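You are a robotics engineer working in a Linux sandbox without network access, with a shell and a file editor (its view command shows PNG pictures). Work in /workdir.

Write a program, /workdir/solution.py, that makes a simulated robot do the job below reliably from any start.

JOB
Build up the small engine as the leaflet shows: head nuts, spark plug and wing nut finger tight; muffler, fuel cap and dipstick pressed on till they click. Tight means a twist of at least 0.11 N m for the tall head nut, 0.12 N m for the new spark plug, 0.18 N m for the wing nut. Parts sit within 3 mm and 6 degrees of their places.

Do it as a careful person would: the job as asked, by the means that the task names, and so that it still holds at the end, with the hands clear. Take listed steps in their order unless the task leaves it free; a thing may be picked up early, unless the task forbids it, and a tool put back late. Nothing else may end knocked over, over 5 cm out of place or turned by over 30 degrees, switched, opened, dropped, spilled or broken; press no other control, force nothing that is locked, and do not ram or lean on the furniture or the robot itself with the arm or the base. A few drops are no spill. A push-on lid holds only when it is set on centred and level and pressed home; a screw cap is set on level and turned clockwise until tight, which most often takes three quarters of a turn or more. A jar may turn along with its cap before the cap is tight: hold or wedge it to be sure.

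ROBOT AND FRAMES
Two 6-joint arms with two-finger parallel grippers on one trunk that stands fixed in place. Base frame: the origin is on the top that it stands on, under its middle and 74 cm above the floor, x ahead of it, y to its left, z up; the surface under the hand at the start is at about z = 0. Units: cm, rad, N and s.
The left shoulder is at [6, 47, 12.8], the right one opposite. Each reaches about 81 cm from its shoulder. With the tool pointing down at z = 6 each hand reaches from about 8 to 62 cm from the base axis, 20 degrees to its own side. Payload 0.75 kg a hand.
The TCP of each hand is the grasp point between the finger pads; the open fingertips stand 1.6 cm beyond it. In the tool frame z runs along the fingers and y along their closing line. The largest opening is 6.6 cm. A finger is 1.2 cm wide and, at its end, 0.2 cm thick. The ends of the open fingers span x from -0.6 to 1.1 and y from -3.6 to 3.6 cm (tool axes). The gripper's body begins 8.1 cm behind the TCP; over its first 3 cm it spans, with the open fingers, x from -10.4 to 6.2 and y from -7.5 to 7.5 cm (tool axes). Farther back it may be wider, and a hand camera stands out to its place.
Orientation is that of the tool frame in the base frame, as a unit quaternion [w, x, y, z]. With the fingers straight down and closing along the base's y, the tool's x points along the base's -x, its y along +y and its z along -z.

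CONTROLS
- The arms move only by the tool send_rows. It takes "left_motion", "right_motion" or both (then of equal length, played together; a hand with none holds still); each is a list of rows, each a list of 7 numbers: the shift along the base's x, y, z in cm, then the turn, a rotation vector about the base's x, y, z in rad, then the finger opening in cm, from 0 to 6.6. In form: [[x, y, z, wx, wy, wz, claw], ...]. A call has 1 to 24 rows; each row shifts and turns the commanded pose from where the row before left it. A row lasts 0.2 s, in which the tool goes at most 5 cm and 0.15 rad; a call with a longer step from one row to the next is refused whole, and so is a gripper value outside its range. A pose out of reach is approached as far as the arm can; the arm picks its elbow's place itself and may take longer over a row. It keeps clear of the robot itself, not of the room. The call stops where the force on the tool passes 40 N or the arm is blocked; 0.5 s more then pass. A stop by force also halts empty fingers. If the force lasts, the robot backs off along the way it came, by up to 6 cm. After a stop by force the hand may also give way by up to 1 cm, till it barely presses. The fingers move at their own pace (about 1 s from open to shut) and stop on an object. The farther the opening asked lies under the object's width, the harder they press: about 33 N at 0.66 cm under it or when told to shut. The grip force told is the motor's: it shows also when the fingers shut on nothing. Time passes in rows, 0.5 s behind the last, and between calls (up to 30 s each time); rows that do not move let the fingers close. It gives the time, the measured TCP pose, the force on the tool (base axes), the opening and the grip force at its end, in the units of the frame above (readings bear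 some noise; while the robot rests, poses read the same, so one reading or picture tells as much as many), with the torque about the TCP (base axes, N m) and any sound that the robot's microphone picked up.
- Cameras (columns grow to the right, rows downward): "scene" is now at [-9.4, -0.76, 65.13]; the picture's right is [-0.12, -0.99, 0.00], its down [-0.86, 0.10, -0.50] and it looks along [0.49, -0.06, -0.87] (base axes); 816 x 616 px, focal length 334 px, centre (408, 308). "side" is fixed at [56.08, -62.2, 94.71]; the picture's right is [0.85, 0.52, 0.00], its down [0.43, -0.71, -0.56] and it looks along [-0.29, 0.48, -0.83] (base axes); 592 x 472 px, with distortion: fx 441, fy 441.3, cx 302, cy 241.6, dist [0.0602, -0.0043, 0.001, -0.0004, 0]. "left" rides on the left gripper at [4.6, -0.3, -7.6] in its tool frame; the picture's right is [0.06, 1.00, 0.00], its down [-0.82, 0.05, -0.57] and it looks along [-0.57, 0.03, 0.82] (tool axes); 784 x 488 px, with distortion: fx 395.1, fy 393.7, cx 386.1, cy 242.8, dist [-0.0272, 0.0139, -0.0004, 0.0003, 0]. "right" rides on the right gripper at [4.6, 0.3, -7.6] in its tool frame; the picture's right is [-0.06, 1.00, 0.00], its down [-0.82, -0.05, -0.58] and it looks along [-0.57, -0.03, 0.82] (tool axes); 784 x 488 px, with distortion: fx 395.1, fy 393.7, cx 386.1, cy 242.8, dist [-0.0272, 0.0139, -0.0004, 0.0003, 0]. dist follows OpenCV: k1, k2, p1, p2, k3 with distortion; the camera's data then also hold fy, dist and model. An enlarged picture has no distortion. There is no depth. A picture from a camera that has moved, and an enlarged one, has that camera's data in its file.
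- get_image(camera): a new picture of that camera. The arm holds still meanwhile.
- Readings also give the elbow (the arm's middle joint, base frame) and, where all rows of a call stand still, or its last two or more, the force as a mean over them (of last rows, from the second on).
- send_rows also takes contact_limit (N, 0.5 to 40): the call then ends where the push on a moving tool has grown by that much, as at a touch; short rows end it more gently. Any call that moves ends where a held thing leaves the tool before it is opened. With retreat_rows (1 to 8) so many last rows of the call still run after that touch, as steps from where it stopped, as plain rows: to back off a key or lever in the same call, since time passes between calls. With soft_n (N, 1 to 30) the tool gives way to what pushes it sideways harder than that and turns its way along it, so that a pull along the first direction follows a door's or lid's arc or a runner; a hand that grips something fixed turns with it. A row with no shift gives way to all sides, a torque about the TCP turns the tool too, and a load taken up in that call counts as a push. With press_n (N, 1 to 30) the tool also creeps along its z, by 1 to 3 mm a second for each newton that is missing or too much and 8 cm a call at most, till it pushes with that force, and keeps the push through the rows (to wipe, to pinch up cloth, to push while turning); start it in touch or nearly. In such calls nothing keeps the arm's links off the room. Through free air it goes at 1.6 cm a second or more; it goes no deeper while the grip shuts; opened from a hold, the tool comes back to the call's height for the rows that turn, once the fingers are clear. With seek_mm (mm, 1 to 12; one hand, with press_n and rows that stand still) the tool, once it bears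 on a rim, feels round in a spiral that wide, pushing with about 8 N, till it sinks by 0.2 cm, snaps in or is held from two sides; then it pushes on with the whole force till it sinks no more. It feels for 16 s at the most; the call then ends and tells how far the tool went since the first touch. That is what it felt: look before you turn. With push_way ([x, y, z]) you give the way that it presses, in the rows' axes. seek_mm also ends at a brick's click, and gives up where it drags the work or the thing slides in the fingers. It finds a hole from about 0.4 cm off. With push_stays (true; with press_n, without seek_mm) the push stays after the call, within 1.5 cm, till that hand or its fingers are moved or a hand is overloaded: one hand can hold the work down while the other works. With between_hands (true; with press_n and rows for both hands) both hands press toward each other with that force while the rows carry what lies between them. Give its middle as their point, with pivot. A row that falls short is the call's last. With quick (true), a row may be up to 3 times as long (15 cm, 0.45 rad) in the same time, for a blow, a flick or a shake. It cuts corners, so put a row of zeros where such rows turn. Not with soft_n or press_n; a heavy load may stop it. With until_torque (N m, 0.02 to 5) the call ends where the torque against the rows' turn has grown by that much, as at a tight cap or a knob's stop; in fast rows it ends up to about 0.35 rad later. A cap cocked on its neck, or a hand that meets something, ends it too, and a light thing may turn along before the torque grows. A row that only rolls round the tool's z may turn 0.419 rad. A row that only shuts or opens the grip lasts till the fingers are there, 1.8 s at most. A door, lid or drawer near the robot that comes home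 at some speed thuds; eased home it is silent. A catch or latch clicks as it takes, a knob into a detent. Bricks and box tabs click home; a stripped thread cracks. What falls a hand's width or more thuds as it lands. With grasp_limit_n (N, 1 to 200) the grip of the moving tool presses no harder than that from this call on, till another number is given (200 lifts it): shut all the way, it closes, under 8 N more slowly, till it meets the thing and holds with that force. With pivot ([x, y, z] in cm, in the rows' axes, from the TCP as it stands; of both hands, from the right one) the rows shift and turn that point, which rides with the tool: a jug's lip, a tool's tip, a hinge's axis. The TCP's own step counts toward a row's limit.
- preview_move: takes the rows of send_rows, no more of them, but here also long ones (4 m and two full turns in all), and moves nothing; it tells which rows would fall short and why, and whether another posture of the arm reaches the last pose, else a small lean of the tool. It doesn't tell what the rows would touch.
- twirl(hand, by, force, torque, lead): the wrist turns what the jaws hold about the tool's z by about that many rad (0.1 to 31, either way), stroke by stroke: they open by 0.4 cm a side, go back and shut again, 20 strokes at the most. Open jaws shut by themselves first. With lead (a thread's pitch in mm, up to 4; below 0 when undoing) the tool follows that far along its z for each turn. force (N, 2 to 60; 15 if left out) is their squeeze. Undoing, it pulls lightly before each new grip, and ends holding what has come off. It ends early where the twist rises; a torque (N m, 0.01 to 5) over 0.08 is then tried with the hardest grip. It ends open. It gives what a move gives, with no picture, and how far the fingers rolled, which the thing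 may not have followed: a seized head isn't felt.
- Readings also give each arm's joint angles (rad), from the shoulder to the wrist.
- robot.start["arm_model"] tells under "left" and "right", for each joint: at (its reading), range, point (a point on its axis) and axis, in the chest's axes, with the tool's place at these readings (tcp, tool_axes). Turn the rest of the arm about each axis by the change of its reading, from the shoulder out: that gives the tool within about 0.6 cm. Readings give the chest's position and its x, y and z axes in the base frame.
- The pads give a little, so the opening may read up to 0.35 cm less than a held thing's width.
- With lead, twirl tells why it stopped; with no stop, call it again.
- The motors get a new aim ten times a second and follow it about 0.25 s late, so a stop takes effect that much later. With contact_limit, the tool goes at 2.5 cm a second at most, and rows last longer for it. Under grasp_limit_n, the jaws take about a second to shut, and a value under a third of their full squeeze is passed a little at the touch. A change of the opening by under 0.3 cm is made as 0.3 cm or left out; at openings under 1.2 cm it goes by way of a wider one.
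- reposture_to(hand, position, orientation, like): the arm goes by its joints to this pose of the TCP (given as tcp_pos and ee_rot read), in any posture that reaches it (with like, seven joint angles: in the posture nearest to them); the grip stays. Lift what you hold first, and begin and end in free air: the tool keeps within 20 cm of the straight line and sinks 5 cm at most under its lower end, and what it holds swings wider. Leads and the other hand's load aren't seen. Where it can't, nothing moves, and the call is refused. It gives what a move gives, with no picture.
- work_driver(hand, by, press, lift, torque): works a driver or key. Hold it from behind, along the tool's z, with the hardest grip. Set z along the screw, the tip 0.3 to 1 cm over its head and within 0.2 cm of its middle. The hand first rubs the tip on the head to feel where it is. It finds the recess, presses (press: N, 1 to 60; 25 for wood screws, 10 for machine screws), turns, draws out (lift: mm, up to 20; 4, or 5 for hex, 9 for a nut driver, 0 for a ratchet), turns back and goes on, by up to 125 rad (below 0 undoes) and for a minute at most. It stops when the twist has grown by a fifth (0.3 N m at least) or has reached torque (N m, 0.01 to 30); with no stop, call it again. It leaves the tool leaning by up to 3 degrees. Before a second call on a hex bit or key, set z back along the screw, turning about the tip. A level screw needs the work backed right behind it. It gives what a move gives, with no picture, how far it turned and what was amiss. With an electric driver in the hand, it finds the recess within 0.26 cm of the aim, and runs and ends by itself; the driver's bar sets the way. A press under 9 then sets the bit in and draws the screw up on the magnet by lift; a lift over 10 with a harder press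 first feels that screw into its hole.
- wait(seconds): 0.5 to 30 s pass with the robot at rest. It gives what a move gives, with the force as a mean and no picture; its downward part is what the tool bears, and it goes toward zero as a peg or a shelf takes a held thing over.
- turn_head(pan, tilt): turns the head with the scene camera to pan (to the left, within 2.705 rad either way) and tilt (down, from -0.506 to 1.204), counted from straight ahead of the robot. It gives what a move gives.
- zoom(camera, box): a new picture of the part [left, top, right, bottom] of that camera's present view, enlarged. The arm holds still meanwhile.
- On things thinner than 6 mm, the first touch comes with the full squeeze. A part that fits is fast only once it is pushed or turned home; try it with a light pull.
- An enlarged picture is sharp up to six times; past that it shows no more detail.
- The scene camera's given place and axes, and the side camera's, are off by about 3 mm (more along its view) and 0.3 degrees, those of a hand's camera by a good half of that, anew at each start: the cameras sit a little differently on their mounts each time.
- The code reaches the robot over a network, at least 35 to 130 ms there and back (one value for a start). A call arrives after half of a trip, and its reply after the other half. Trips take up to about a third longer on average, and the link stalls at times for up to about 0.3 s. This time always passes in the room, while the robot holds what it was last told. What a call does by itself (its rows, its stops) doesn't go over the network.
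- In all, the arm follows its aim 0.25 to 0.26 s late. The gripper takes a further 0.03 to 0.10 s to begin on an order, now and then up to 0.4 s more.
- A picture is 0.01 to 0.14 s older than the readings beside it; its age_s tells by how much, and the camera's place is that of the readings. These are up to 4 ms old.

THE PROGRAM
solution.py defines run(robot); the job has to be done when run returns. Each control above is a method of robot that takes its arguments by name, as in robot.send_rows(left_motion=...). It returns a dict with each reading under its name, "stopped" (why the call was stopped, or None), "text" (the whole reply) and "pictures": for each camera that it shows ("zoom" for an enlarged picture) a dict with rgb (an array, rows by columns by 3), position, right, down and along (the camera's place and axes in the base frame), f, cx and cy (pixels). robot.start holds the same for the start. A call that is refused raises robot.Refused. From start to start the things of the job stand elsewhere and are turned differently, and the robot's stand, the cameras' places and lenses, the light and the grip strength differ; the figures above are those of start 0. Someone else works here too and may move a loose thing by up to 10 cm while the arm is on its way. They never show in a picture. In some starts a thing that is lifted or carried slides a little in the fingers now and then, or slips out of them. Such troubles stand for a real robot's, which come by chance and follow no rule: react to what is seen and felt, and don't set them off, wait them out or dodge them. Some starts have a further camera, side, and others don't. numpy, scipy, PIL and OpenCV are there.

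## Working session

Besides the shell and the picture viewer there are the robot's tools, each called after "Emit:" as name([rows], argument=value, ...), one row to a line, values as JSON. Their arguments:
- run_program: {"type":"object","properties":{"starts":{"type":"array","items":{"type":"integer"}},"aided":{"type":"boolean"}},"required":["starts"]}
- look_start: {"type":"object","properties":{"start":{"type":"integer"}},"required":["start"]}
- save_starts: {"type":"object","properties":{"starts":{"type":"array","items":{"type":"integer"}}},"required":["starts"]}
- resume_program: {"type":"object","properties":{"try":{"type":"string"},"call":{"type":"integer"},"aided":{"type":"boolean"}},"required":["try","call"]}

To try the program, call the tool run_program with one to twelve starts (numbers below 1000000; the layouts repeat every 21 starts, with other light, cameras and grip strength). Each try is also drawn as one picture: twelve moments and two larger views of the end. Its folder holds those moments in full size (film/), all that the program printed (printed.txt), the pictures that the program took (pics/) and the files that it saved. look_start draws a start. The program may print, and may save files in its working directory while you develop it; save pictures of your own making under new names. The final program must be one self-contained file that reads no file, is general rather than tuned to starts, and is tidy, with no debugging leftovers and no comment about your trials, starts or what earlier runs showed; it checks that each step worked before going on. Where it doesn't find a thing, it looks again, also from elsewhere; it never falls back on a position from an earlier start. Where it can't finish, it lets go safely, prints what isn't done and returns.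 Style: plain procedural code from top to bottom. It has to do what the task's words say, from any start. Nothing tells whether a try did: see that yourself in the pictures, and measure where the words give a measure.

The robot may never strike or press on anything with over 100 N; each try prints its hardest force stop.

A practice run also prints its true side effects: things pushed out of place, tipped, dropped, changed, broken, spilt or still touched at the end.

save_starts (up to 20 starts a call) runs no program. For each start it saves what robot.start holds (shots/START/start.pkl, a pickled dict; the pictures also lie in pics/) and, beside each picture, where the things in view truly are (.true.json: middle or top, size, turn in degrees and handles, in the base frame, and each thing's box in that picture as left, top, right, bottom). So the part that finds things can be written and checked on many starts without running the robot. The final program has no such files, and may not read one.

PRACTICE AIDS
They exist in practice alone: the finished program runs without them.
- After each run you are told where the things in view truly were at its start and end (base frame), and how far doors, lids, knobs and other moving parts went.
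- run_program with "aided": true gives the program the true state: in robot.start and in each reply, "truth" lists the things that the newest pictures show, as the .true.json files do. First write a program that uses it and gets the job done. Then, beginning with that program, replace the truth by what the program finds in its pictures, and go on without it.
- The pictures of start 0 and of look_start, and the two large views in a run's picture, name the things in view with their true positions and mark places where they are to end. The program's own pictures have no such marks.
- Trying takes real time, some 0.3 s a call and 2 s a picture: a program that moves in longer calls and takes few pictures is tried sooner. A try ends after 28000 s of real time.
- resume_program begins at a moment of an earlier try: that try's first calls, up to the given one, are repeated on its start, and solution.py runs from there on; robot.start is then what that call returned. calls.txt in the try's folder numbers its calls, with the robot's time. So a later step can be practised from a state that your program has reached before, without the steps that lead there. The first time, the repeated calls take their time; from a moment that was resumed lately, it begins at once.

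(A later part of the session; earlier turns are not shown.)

```bash
cd /workdir && cat src/f_things.py src/i_grasps.py
```

```text
# ---------------------------------------------------------------- the engine (origin under its deck)

DECK = 16.0
STUDS = [(-3.0, 4.0), (3.6, -4.0), (3.0, 4.0), (-3.6, -4.0)]
SEATS = {'intake valve': (-1.6, -2.6, 1.34), 'exhaust valve': (1.6, -2.6, 1.14)}
NECK, OIL_TUBE, CARBURETTOR, SPIGOT = (1.2, 11.2), (-6.8, 7.0), (-3.0, -10.5), (6.6, -8.8)


def engine_solids():
    solids = [prism(oblong(-8.5, 8.5, -11.5, 13.5), 0, 0.5),
              prism(oblong(-5.0, 5.0, -6.5, 6.5, 1.0), 0.3, 9.1, edges=False),
              prism(oblong(-4.6, 4.6, -5.1, 5.1, 1.0), 8.5, DECK - 0.5, edges=False),
              prism(oblong(-4.7, 4.7, -5.2, 5.2, 1.0), DECK - 0.6, DECK),
              rod(2.34, DECK - 0.15, DECK + 1, (0, 1.3), hollow=True, edges=False),
              rod(2.32, DECK - 1, DECK, (0, 1.3))]
    solids += [prism(polygon(0.58, 6, (x, y)), 0.3, 1.06) for x in (-7.2, 7.2) for y in (-10.2, 12.2)]
    for x, y, radius in SEATS.values():
        solids += [lathe([(0, 9), (0.33, 9), (0.33, DECK - 1.2), (radius, DECK - 0.2), (radius, 17), (0, 17)],
                         (x, y), hollow=True, edges=False), ring(radius, DECK, (x, y))]
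    for stud in STUDS[:2]:
        solids += [rod(0.6, DECK - 0.7, 17, stud, hollow=True, edges=False), ring(0.6, DECK, stud)]
    solids += [lathe([(0, 15), (0.38, 15), (0.38, 19.1), (0.29, 19.23), (0, 19.23)], stud) for stud in STUDS]
    return solids + [
        prism(oblong(-4.9, 5.2, 7.4, 14.7, 1.0), 7.6, 14.4, edges=False),
        rod(1.54, 10, 15, NECK, hollow=True, edges=False),
        lathe([(1.54, 13.9), (1.84, 13.9), (1.84, 15.7), (1.54, 15.7)], NECK),
        lathe([(0.6, 4), (0.98, 4), (0.98, 13.5), (0.6, 13.5)], OIL_TUBE),
        lathe([(0, 8.6), (1.7, 8.6), (2.0, 10.45), (1.6, 10.75), (1.6, 14.8), (2.02, 14.8), (2.02, 15.0),
               (0.28, 15.0), (0.28, 20.1), (0.18, 20.2), (0, 20.2)], CARBURETTOR),
        pipe(1.2, (*CARBURETTOR, 12.6), (-3, -4, 12.6), edges=False),
        lathe([(0, 12.5), (1.34, 12.5), (1.34, 12.8), (0.86, 12.8), (0.86, 14.4), (0.76, 14.5), (0, 14.5)], SPIGOT),
        pipe(0.85, (*SPIGOT, 12.6), (*SPIGOT, 11.1), edges=False),
        pipe(0.85, (*SPIGOT, 11.1), (2.5, -4.5, 11.6), edges=False),
        pipe(5.4, (-7.05, 0, 6.4), (-4.85, 0, 6.4)),
        pipe(4.0, (-8.7, 0, 6.4), (-7, 0, 6.4), edges=False),
        pipe(0.6, (-7.7, -2.6, 11.5), (-7.7, -5.4, 9.5), edges=False),
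        pipe(0.4, (5.6, 8, 7.9), (5.6, -6, 8.1), edges=False), pipe(0.4, (5.6, -6, 8.1), (-2, -10, 9.1), edges=False),
        pipe(1.0, (4, 0, 6.4), (8.4, 0, 6.4), edges=False)]


# ---------------------------------------------------------------- the parts (origin at the foot, z up as fitted)

PLUG_HOLE = (0.0, -1.2)
HEAD_FOOT = DECK + 0.2
BOSS, PLUG_BOSS = 2.0, 3.0
STAND_TOP, RACK_TOP, RACK_HOLES = 1.2, 4.0, (-7.2, -2.4, 2.4, 7.2)


def valve_solids(radius):
    return [lathe([(0, 0), (0.2, 0), (0.29, 0.12), (0.29, 5.88), (radius, 6.8), (radius, 7), (0, 7)])]


def gasket_solids():
    holes = [(0.64, stud) for stud in STUDS] + [(2.35, (0, 1.3)), (2.0, (0, -1.4)), (1.27, (-1.6, -2.6)), (1.27, (1.6, -2.6))]
    return [prism(oblong(-4.7, 4.7, -5.2, 5.2, 1.0), 0, 0.2)] + \
        [solid for radius, at in holes for solid in (rod(radius, -1, 1, at, hollow=True, edges=False), ring(radius, 0.2, at))]


def head_solids():
    solids = [prism(oblong(-4.7, 4.7, -5.2, 5.2, 1.0), 0, 1.15)]
    for y in 0.9 * np.arange(-5.5, 6):
        spans = [(-1.55, 1.55)] if abs(y) > 3 else [(-4.55, -1.2), (1.2, 4.55)] if y < 0 else [(-4.55, 4.55)]
        solids += [prism(oblong(*span, y - 0.14, y + 0.14), 0.8, 2.4 if abs(y) > 3 else 2.9) for span in spans]
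    for at, inner, outer, top in [*zip(STUDS, (0.63, 0.63, 0.47, 0.47), [1.08] * 4, [BOSS] * 4), (PLUG_HOLE, 0.71, 1.35, PLUG_BOSS)]:
        solids += [rod(inner, -1, 4, at, hollow=True, edges=False), lathe([(inner, 0), (outer, 0), (outer, top), (inner, top)], at)]
    return solids


def wing_nut_solids():
    wing = np.array([(0.7, 0.24), (1.09, 0.24), (1.77, 1.24), (1.6, 2.0), (0.9, 1.9), (0.7, 0.85)])
    return [lathe([(0.32, 0), (0.74, 0), (0.74, 0.92), (0.32, 0.92)])] + \
        [prism(wing * [side, 1], -0.175, 0.175, pose(rotation=about_x(90 * DEG))) for side in (-1, 1)]


SOLIDS = {
    'engine': engine_solids(),
    'intake valve': valve_solids(1.2),
    'exhaust valve': valve_solids(1.0),
    'dowel sleeve': [lathe([(0.44, 0), (0.5, 0), (0.6, 0.4), (0.6, 1.0), (0.5, 1.4), (0.44, 1.4)])],
    'gasket': gasket_solids(),
    'head': head_solids(),
    'head nut': [rod(1.05, 0, 0.25), prism(polygon(0.866, 6), 0.1, 2.8), rod(0.43, -1, 4, hollow=True, edges=False),
                 ring(0.43, 2.8), ring(0.43, 0)],
    'spark plug': [lathe([(0, 0), (0.6, 0), (0.69, 0.12), (0.69, 1.25), (0.97, 1.25), (0.97, 1.8), (0, 1.8)]), prism(polygon(1.205, 6), 1.7, 2.66),
                   lathe([(0, 2.5), (0.62, 2.5), (0.6, 6.02), (0.33, 6.3), (0.31, 7.0), (0.21, 7.2), (0, 7.2)])],
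    'pan': [lathe([(0.32, 0), (2.9, 0), (2.9, 1.3), (2.75, 1.3), (2.75, 0.2), (0.32, 0.2)])],
    'element': [lathe([(1.4, 0), (2.55, 0), (2.55, 3.6), (1.4, 3.6)]), ring(2.53, 0.38), ring(2.53, 3.22)],
    'lid': [lathe([(2.7, 0), (2.9, 0), (2.9, 0.9), (2.76, 1.2), (0.34, 1.2), (0.34, 1.0), (2.7, 1.0)])],
    'wing nut': wing_nut_solids(),
    'strainer': [lathe([(0, 0), (1.2, 0), (1.33, 0.25), (1.33, 3.0), (1.7, 3.0), (1.7, 3.2), (1.12, 3.2), (1.12, 0.3), (0, 0.3)])],
    'fuel cap': [lathe([(1.9, 0), (2.35, 0), (2.35, 1.75), (0, 2.0), (0, 1.3), (1.9, 1.3)])],
    'dipstick': [lathe([(0, 0), (0.19, 0), (0.19, 6.3), (0.58, 6.8), (0.58, 7.7), (1.15, 7.7), (1.15, 9.67), (0.86, 10), (0, 10)])],
    'muffler': [lathe([(1.0, 0), (1.34, 0), (1.34, 1.9), (2.09, 2.7), (2.09, 4.4), (2.17, 4.6), (2.09, 4.8), (2.09, 6.8),
                       (1.59, 7.5), (0, 7.5), (0, 1.8), (1.0, 1.8)])],
    'rack': [prism(oblong(-2.8, 2.8, -10, 10), 0, RACK_TOP)] + [ring(0.35, RACK_TOP, (0, y)) for y in RACK_HOLES],
    'leaflet': [prism([(0, 0), (19, 0), (15, 26.4)], -21, 21, pose(rotation=about_x(90 * DEG)))],
    'stand': [prism(oblong(-4.8, 4.8, y - 0.42, y + 0.42), 0, STAND_TOP) for y in (-1.8, 2.55)] + [prism(oblong(-0.8, 0.8, -1.8, 2.5), 0, 0.6)],
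}


@lru_cache(None)
def shape_of(name):
    """The fine shape, for the pictures."""
    size = max(np.ptp(solid_box(solid), axis=0).max() for solid in SOLIDS[name])
    return build(SOLIDS[name], np.clip(size / 40, 0.1, 0.3), max(min(size / 100, 0.15), size / 170, 0.05), 0.3)


@lru_cache(None)
def bulk_of(name):
    """The coarse shape, for keeping clear."""
    return build(SOLIDS[name], 0.8, 0.2 if name in KINDS else 0.3, 5.0 if name == 'engine' else 3.0)


def kind(seats, entry, let_go, grips, rests, perches=(), folds=0, spread=0.8, squeeze=200, stop=0.0, thread=None, top=None):
    """What the job needs to know of a kind of part.

    seats: its places on the engine. entry: how high above the seat it first meets the engine.
    let_go: the heights at which it may be let go, the best first.
    rests: the tilts and spins at which it may be set down. perches: others at which it may be found.
    folds: its symmetry, 0 if round. spread: how far the fingers open to let go. squeeze: the hardest grip that it bears.
    stop: how high it stays until it is screwed down along its thread, or pressed home on its top.
    """
    return SimpleNamespace(seats=[pose(seat) for seat in seats], entry=entry, let_go=let_go, grips=grips, rests=rests,
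                           poses=[*rests, *perches], folds=folds, spread=spread, squeeze=squeeze, stop=stop, thread=thread, top=top)


def grip(at, width, depth, cost=0.0, closing=(0, 1, 0), sink=0.0):
    """A place on a part (or a height on its axis) that is held so far beyond the TCP.

    Dear grips only serve to shift the part. In a narrow gap, the fingers sink further once they are nearly shut.
    """
    return SimpleNamespace(at=np.array(at if np.ndim(at) else UP * at, float), width=width, depth=depth, cost=cost,
                           closing=closing, sink=sink)


def thread(pitch, twist, hold, shut=0.0, play=0.0):
    """A thread's pitch, the twist (N m) to which it is tightened, and the grip for turning.

    Fingers that push against wings only shut so far, and have some play before they meet them.
    """
    return SimpleNamespace(pitch=pitch, twist=twist, hold=hold, shut=shut, play=play)


DEAR, CROSSWISE = 1.0, (1, 0, 0)
UPRIGHT, LYING, UPSIDE_DOWN = (0, 0), (90, 0), (180, 0)


def valve_kind(name, lean, radius):
    grips = [grip(3.7, 0.58, 1.25), grip(4.8, 0.58, 1.25, 0.8), grip(1.8, 0.58, 1.25, DEAR), grip(6.85, 2 * radius, 1.2, DEAR)]
    return kind([(*SEATS[name][:2], DECK - 7)], 6.0, [4.4, 4.9, 3.5], grips, [(lean, 0)], [UPSIDE_DOWN], spread=2 * radius, top=7.0)


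KINDS = {  # in the leaflet's order
    'intake valve': valve_kind('intake valve', 82.3, 1.2),
    'exhaust valve': valve_kind('exhaust valve', 84.0, 1.0),
    'dowel sleeve': kind([(*stud, DECK - 0.7) for stud in STUDS[:2]], 3.93, [0.4, 0.9, 1.6],
                         [grip(0.85, 1.2, 1.25), grip(0.7, 1.4, 1.25, DEAR, UP)], [UPRIGHT, LYING]),
    'gasket': kind([(0, 0, DECK)], 3.23, [0.55, 0.9],
                   [grip((0, -4.25, 0.1), 1.9, 1.2)] + [grip((x, -0.2, 0.1), 3.0, 1.2, 0, CROSSWISE) for x in (-3.2, 3.2)],
                   [UPRIGHT], folds=1, spread=0.6, squeeze=15),
    'head': kind([(0, 0, HEAD_FOOT)], 3.03, [0.0], [grip((0, -0.08, 2.75), 4.94, 1.35, sink=0.45)], [UPRIGHT], folds=1, spread=0.1),
    'head nut': kind([(*stud, HEAD_FOOT + BOSS) for stud in STUDS], 1.03, [0.45],
                     [grip(1.9, 1.73, 1.15), grip(1.4, 2.8, 1.15, DEAR, UP)], [UPRIGHT, (97, 0)], [UPSIDE_DOWN],
                     folds=6, stop=0.75, thread=thread(0.125, 0.2, grip(1.9, 1.73, 0.85))),
    'spark plug': kind([(*PLUG_HOLE, HEAD_FOOT + PLUG_BOSS - 1.25)], 1.25, [0.3], [grip(2.1, 2.3, 1.05)], [(97, 0)], [UPRIGHT],
                       folds=6, stop=0.51, thread=thread(0.125, 0.22, grip(2.05, 2.42, 1.0))),
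    'pan': kind([(*CARBURETTOR, 15.0)], 5.2, [0.0], [grip(0.8, 5.8, 1.1)], [UPRIGHT], [UPSIDE_DOWN]),
    'element': kind([(*CARBURETTOR, 15.3)], 4.9, [0.0], [grip(3.2, 5.1, 1.0)], [UPRIGHT], [LYING], squeeze=15),
    'lid': kind([(*CARBURETTOR, 18.0)], 1.3, [0.0], [grip(0.65, 5.8, 1.2)], [UPRIGHT], [UPSIDE_DOWN]),
    'wing nut': kind([(*CARBURETTOR, 19.2)], 1.0, [0.45],
                     [grip(1.25, 3.54, 1.15, 0, CROSSWISE), grip((0, 0.45, 0.46), 0.92, 1.25, DEAR, UP),
                      grip((1.27, 0, 1.55), 0.9, 1.15, DEAR + 0.5, CROSSWISE)], [UPRIGHT, (90, 20), (90, -20), (117, 0)], [LYING],
                     folds=2, stop=0.6, thread=thread(0.1, 0.28, grip(1.25, 3.6, 0.85), 1.65, 0.6)),
    'strainer': kind([(*NECK, 12.7)], 3.0, [0.5, 1.0], [grip(3.1, 3.4, 1.2)], [UPRIGHT, (97, 0)], [UPSIDE_DOWN], squeeze=15),
    'fuel cap': kind([(*NECK, 14.5)], 1.2, [0.4], [grip(1.1, 4.7, 1.0)], [UPRIGHT], [UPSIDE_DOWN], stop=0.4, top=2.0),
    'dipstick': kind([(*OIL_TUBE, 5.8)], 7.7, [0.5], [grip(8.8, 2.3, 0.9)], [(83, 0)], stop=0.25, top=10.0),
    'muffler': kind([(*SPIGOT, 12.8)], 1.7, [0.5], [grip(3.7, 4.18, 0.8), grip(5.7, 4.18, 0.8, 0.1)],
                    [UPRIGHT, LYING], [UPSIDE_DOWN], stop=0.25, top=7.5),
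}

TINTS = {  # how much brighter and redder than the table (logarithms)
    'intake valve': (-0.4, 0.05), 'exhaust valve': (-1.0, 0.36), 'dowel sleeve': (-0.52, 0.27), 'gasket': (-1.0, 0.95),
    'head': (-0.47, 0), 'head nut': (-1.0, 0), 'spark plug': (-0.2, 0), 'pan': (-1.05, 0), 'element': (-0.7, 0.65),
    'lid': (-0.65, 0.82), 'wing nut': (-0.4, 0.1), 'strainer': (-0.37, 0), 'fuel cap': (-1.2, 0.03),
    'dipstick': (-0.4, 0.5), 'muffler': (-0.58, 0.07), 'rack': (-0.41, 0.4)}
RACK_FEET = {'spark plug': 2.75, 'dipstick': 0.3}


# ---------------------------------------------------------------- choosing grasps

SPINS = pose(rotation=spins(2, np.arange(24) * 15 * DEG))
LEANS = np.arange(-180, 180, 7.5) * DEG
TOO_TIGHT = 1.5


def gripping(hold, lean=0.0, flip=0):
    """The tool's pose in the part's frame for a grip, leaning from the part's axis."""
    square = turn(np.cross((0, 1, 0), hold.closing) * 90 * DEG)
    return backed(pose(hold.at, square @ about_z(np.pi * flip) @ about_y(np.pi - lean)), hold.depth)


@lru_cache(None)
def grasps_of(name):
    """The ways to hold a part, each with the tool's pose in the part's frame."""
    grasps, edges = [], shape_of(name).creases[:, :3]
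    edges = edges[distance_to(shape_of(name), edges) < shape_of(name).step]
    for hold in KINDS[name].grips:
        hulls = [hull_planes(piece, 0) for piece in hand_pieces(hold.width)]
        endwise = hold.closing is UP
        leans = LEANS[::12] if endwise and KINDS[name].folds != 2 else LEANS
        for lean, flip in product(leans, range(1 + (endwise or hold.at[:2].any()))):
            tool = gripping(hold, lean, flip)
            points = place(inverse(tool), edges)
            if all((points @ planes[:, :3].T + planes[:, 3]).max(1).min() > -0.13 for planes in hulls):
                grasps.append(SimpleNamespace(**vars(hold), tool=tool))
    return grasps


def alike(name, frame, any_spin=False):
    """The poses of a part that come to the same thing."""
    folds = KINDS[name].folds
    return frame @ SPINS[::24 if folds == 1 else 12 if folds == 2 and not any_spin else 1]


def posture_cost(joints):
    """Grows where the arm is stretched, folded, twisted or near a limit."""
    q = np.moveaxis(joints, -1, 0)
    cost = 8 * (0.8 - q[2]).clip(0) ** 2 + 4 * (q[2] - 2.6).clip(0) ** 2 + 3 * (0.7 - q[4]).clip(0) ** 2 + \
        0.12 * q[3] ** 2 + 0.03 * q[5] ** 2 + 10 * (np.abs(q[5]) - 2.7).clip(0) ** 2
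    return np.where(in_range(joints), cost, np.inf)


def visit_costs(hand, tools):
    """The cost of the postures for each series of poses (series, poses, 4, 4), and those postures."""
    joints = backward(hand, tools)
    smooth = np.abs(np.diff(joints, axis=1)).max((1, 2), initial=0) < 1.0
    from_base = norm(place(tools, [(0, 3.2, -4), (0, -3.2, -4)]) - SHOULDER[hand] * [1, 1, 0], axis=-1).min(-1)
    return np.where(smooth, (posture_cost(joints) + 0.8 * (16.5 - from_base).clip(0)).max(1), np.inf), joints


def room_cost(hand, costs, joints, openings, obstacles):
    """What the tight places add to some costs; from TOO_TIGHT on, the hand would touch something."""
    added, possible = np.full(len(costs), np.inf), np.isfinite(costs)
    if possible.any():
        rooms = [arm_room(hand, joints[possible].reshape(-1, 6), opening, obstacles) for opening in openings]
        room = np.reshape(rooms, (len(openings), possible.sum(), -1)).min((0, 2))
        added[possible] = 0.3 / (room.clip(0) + 0.15) - 10 * room.clip(max=0)
    return added


def with_room(hand, options, openings, obstacles):
    added = room_cost(hand, options.costs, options.joints, openings, obstacles)
    return np.where(added < TOO_TIGHT, options.costs + added, np.inf)


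def open_width(grasp):
    return min(grasp.width + (0.4 if grasp.sink else 0.9), 6.6)


def goals_on_engine(name, seat):
    """The poses at which a part may be let go over its seat, with their costs and the height of the way down."""
    kind = KINDS[name]
    frames = [alike(name, shifted(world.engine @ seat, UP * height), True) for height in kind.let_go]
    heights = np.repeat(kind.let_go, len(frames[0]))
    return SimpleNamespace(frames=np.vstack(frames), costs=np.abs(heights - heights[0]), rises=kind.entry + 1.5 - heights, heights=heights,
                           dearest=DEAR)


def lift_of(part):
    """How far a part has to go straight up to come free."""
    foot = part.frame[:3, 3]
    if part.seated:
        return 1.5 + max(part.seat[2, 3] + KINDS[part.name].entry - foot[2], 0)
    if 'rack' in world.furniture and distance_to(bulk_of('rack'), place(inverse(world.furniture['rack']), foot + UP * 0.5)) < 0:
        return 1.2 + RACK_TOP - foot[2]
    return 1.1 if part.frame[2, 3] < STAND_TOP - 0.4 or tilt(part.frame) > 0.5 else 1.5


def pick_frames(part):
    """The frames of a part that a grasp may be applied to; of a roundish one that lies, the first is rolled level."""
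    x, y, z = part.frame[2, :3]
    level = wrapped(np.arctan2(-x, y), np.pi) * (abs(z) < 0.8 and KINDS[part.name].folds != 2)
    return alike(part.name, part.frame @ pose(rotation=about_z(level)))


def pick_options(part, hand, hold, tools):
    """Rates some poses of the tool for a pick; each is first raised as far as the table asks."""
    index = np.nonzero((tools[:, 2, 2] < -0.4) & (np.abs(tools[:, 2, 1]) < 0.45))[0]
    rises = (-over_table(tools[index], open_width(hold))).clip(0)
    tools = shifted(tools[index], rises[:, None] * UP)
    costs, joints = visit_costs(hand, np.stack([backed(tools, 5.5), backed(tools, 2), tools, shifted(tools, UP * lift_of(part))], 1))
    costs += hold.cost + 1.5 * (tools[:, 2, 2] + 1) + 6 * tools[:, 2, 1] ** 2
    costs += np.where(hold.depth - rises * tools[:, 2, 2] < TIP - 0.08, 1.5 * rises, np.inf)
    for tried in world.tried:
        unlike = norm(tools[:, :3, 2] - tried[:3, 2], axis=1) + norm(np.cross(tools[:, :3, 1], tried[:3, 1]), axis=1)
        costs += 0.8 * (unlike < 0.3) * (norm(tools[:, :3, 3] - tried[:3, 3], axis=1) < 3)
    return SimpleNamespace(tools=tools, costs=costs, joints=joints, index=index)


def put_options(goals, hand, grip, opening):
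    tools = goals.frames @ grip
    index = np.nonzero((tools[:, 2, 2] < 0.15) & (np.abs(tools[:, 2, 1]) < 0.5))[0]
    tools, rises = tools[index], goals.rises[index, None] * UP
    costs, joints = visit_costs(hand, np.stack([shifted(tools, rises), shifted(tools, rises / 2), tools, backed(tools, 2.5)], 1))
    costs += goals.costs[index] + 1.5 * (tools[:, 2, 2] + 1) + np.where(over_table(tools, opening) > -0.3, 0, np.inf)
    return SimpleNamespace(tools=tools, costs=costs, joints=joints, index=index)


def odd_grasps(part):
    """Grasps a little askew that get at a part in a tight place, found by trial and error."""
    random, obstacles, frames, grasps = np.random.default_rng(len(world.tried)), things([part]), pick_frames(part), []
    for hand, hold in product(HANDS, KINDS[part.name].grips):
        square = np.array([grasp.tool for grasp in grasps_of(part.name) if grasp.at is hold.at])
        spin, choice = np.mgrid[:len(frames), :len(square)].reshape(2, -1)
        askew, best = np.zeros((len(spin), 3)), []
        for scatter in (0.8, 0.5, 0.3, 0.15):
            askew = (askew + random.normal(0, scatter, askew.shape)).clip(-1, 1)
            bent = pose(UP * hold.depth, Rotation.from_rotvec(askew * [0.2, 0.1, 0.4]).as_matrix())
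            tools = square[choice] @ backed(bent, hold.depth)
            picks = pick_options(part, hand, hold, frames[spin] @ tools)
            costs = picks.costs + room_cost(hand, picks.costs, picks.joints, [open_width(hold)], obstacles)
            order = np.argsort(costs + 0.4 * askew[picks.index, 2] ** 2)[:min(12, np.isfinite(costs).sum())]
            best = picks.index[order].repeat(10)
            if not len(best):
                break
            spin, choice, askew = spin[best], choice[best], askew[best]
        grasps += [SimpleNamespace(**{**vars(hold), 'cost': hold.cost + 0.8 * bend ** 2}, tool=tools[k])
                   for k, bend in zip(best[:30:10], askew[:30:10, 2])]
    return grasps


def plan_move(part, goals, more_grasps=()):
    """The best grasp to take a part from where it is to one of some goals."""
    obstacles, frames, options = things([part]), pick_frames(part), []
    for hand, grasp in product(HANDS, [*grasps_of(part.name), *more_grasps]):
        picks = pick_options(part, hand, grasp, frames @ grasp.tool)
        if np.isfinite(picks.costs).any() and grasp.cost < goals.dearest:
            puts = put_options(goals, hand, grasp.tool, open_width(grasp))
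            options.append((picks.costs.min() + puts.costs.min(initial=np.inf), hand, grasp, picks, puts))
    best = SimpleNamespace(cost=np.inf)
    for bound, hand, grasp, picks, puts in sorted(options, key=lambda option: option[0]):
        if bound + 0.3 >= best.cost:
            break
        pick_costs = with_room(hand, picks, [open_width(grasp)], obstacles)
        if pick_costs.min() + puts.costs.min() < best.cost:
            put_costs = with_room(hand, puts, [grasp.width, min(grasp.width + KINDS[part.name].spread, 6.6)], obstacles)
            while pick_costs.min() + put_costs.min() < best.cost and not clears_base(hand, picks.joints[pick_costs.argmin()], open_width(grasp)):
                pick_costs[pick_costs.argmin()] = np.inf
            if pick_costs.min() + put_costs.min() < best.cost:
                best = SimpleNamespace(cost=pick_costs.min() + put_costs.min(), hand=hand, grasp=grasp,
                                       pick=picks.tools[pick_costs.argmin()], put=puts.tools[put_costs.argmin()],
                                       goal=puts.index[put_costs.argmin()])
    return best


def resting_pose(name, spot, yaw, lean, spin):
    """A part on the table with its middle over a spot, its top leaning by so many degrees towards yaw."""
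    shape, rotation = shape_of(name), about_z(yaw) @ about_y(lean * DEG) @ about_z((90 + spin) * DEG)
    low = (shape.creases[:, :3] @ rotation[2]).min()
    return pose((*(spot - (rotation @ shape.middle)[:2]), -low), rotation)


def free_spots(part):
    """For each arm a roomy spot in easy reach, and one between the arms."""
    spots = np.mgrid[10:46:1.5, -48:48.1:1.5].reshape(2, -1).T
    around = np.vstack([polygon(radius, 12) for radius in (0.1, 2.5, 5)])
    balls = np.dstack([spots[:, None] + around, np.ones((len(spots), len(around)))])
    obstacles = things([part])
    room = np.minimum(room_around(balls, 0.0, obstacles), room_around(balls + UP * 8, 0.0, obstacles))
    reach = np.array([norm(spots - SHOULDER[hand][:2], axis=1) for hand in HANDS])
    merits = [room.clip(max=3) - 0.01 * (reach[k] - 38) ** 2 - 0.03 * norm(spots - part.frame[:2, 3], axis=1) for k in (0, 1)]
    return [spots[merit.argmax()] for merit in merits + [room.clip(max=3) - 0.01 * (reach.max(0) - 38) ** 2]]


def turning_poses(name, spot):
    """Goals for a flat part that lies upside down, with their costs: tipped so that it falls on its foot, or else just moved."""
    tipped = [(shifted(resting_pose(name, spot, yaw * DEG, 52, spin), UP * height), 0.3 * height)
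              for yaw, spin, height in product(range(0, 360, 30), (-90, 90), (0.5, 2.0, 3.5))]
    return tipped + [(frame, 6) for frame in alike(name, shifted(resting_pose(name, spot, 0, *UPSIDE_DOWN), UP * 0.1))]


def goals_on_table(part, goals):
    """Poses on the table from which the part could well be taken to its goals."""
    frames, costs, kind = [], [], KINDS[part.name]
    for spot, (lean, spin) in product(free_spots(part), kind.rests):
        yaw = heading(SHOULDER[HANDS[int(spot[1] < 0)]][:2] - spot)
        for swing in [0] if lean == 0 and kind.folds != 1 else [0, -50, 50] if lean else range(0, 360, 60):
            frame = resting_pose(part.name, spot, yaw + swing * DEG, lean, spin)
            if room_around(outer_points(part.name, frame[None]), 0.0, things([part]))[0] > 1:
                stand_in = SimpleNamespace(**{**vars(part), 'frame': frame})
                real, part.frame = part.frame, None
                cost = plan_move(stand_in, goals).cost
                part.frame = real
                options = [(option, 0) for option in alike(part.name, shifted(frame, UP * 0.1), lean == 0)]
                if kind.rests == [UPRIGHT] and tilt(real) > 2:
                    options = turning_poses(part.name, spot)
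                frames += [option for option, _ in options]
                costs += [cost + extra for _, extra in options]
    return SimpleNamespace(frames=np.reshape(frames, (-1, 4, 4)), costs=np.array(costs), rises=np.full(len(costs), 3.0),
                           dearest=np.inf)
```

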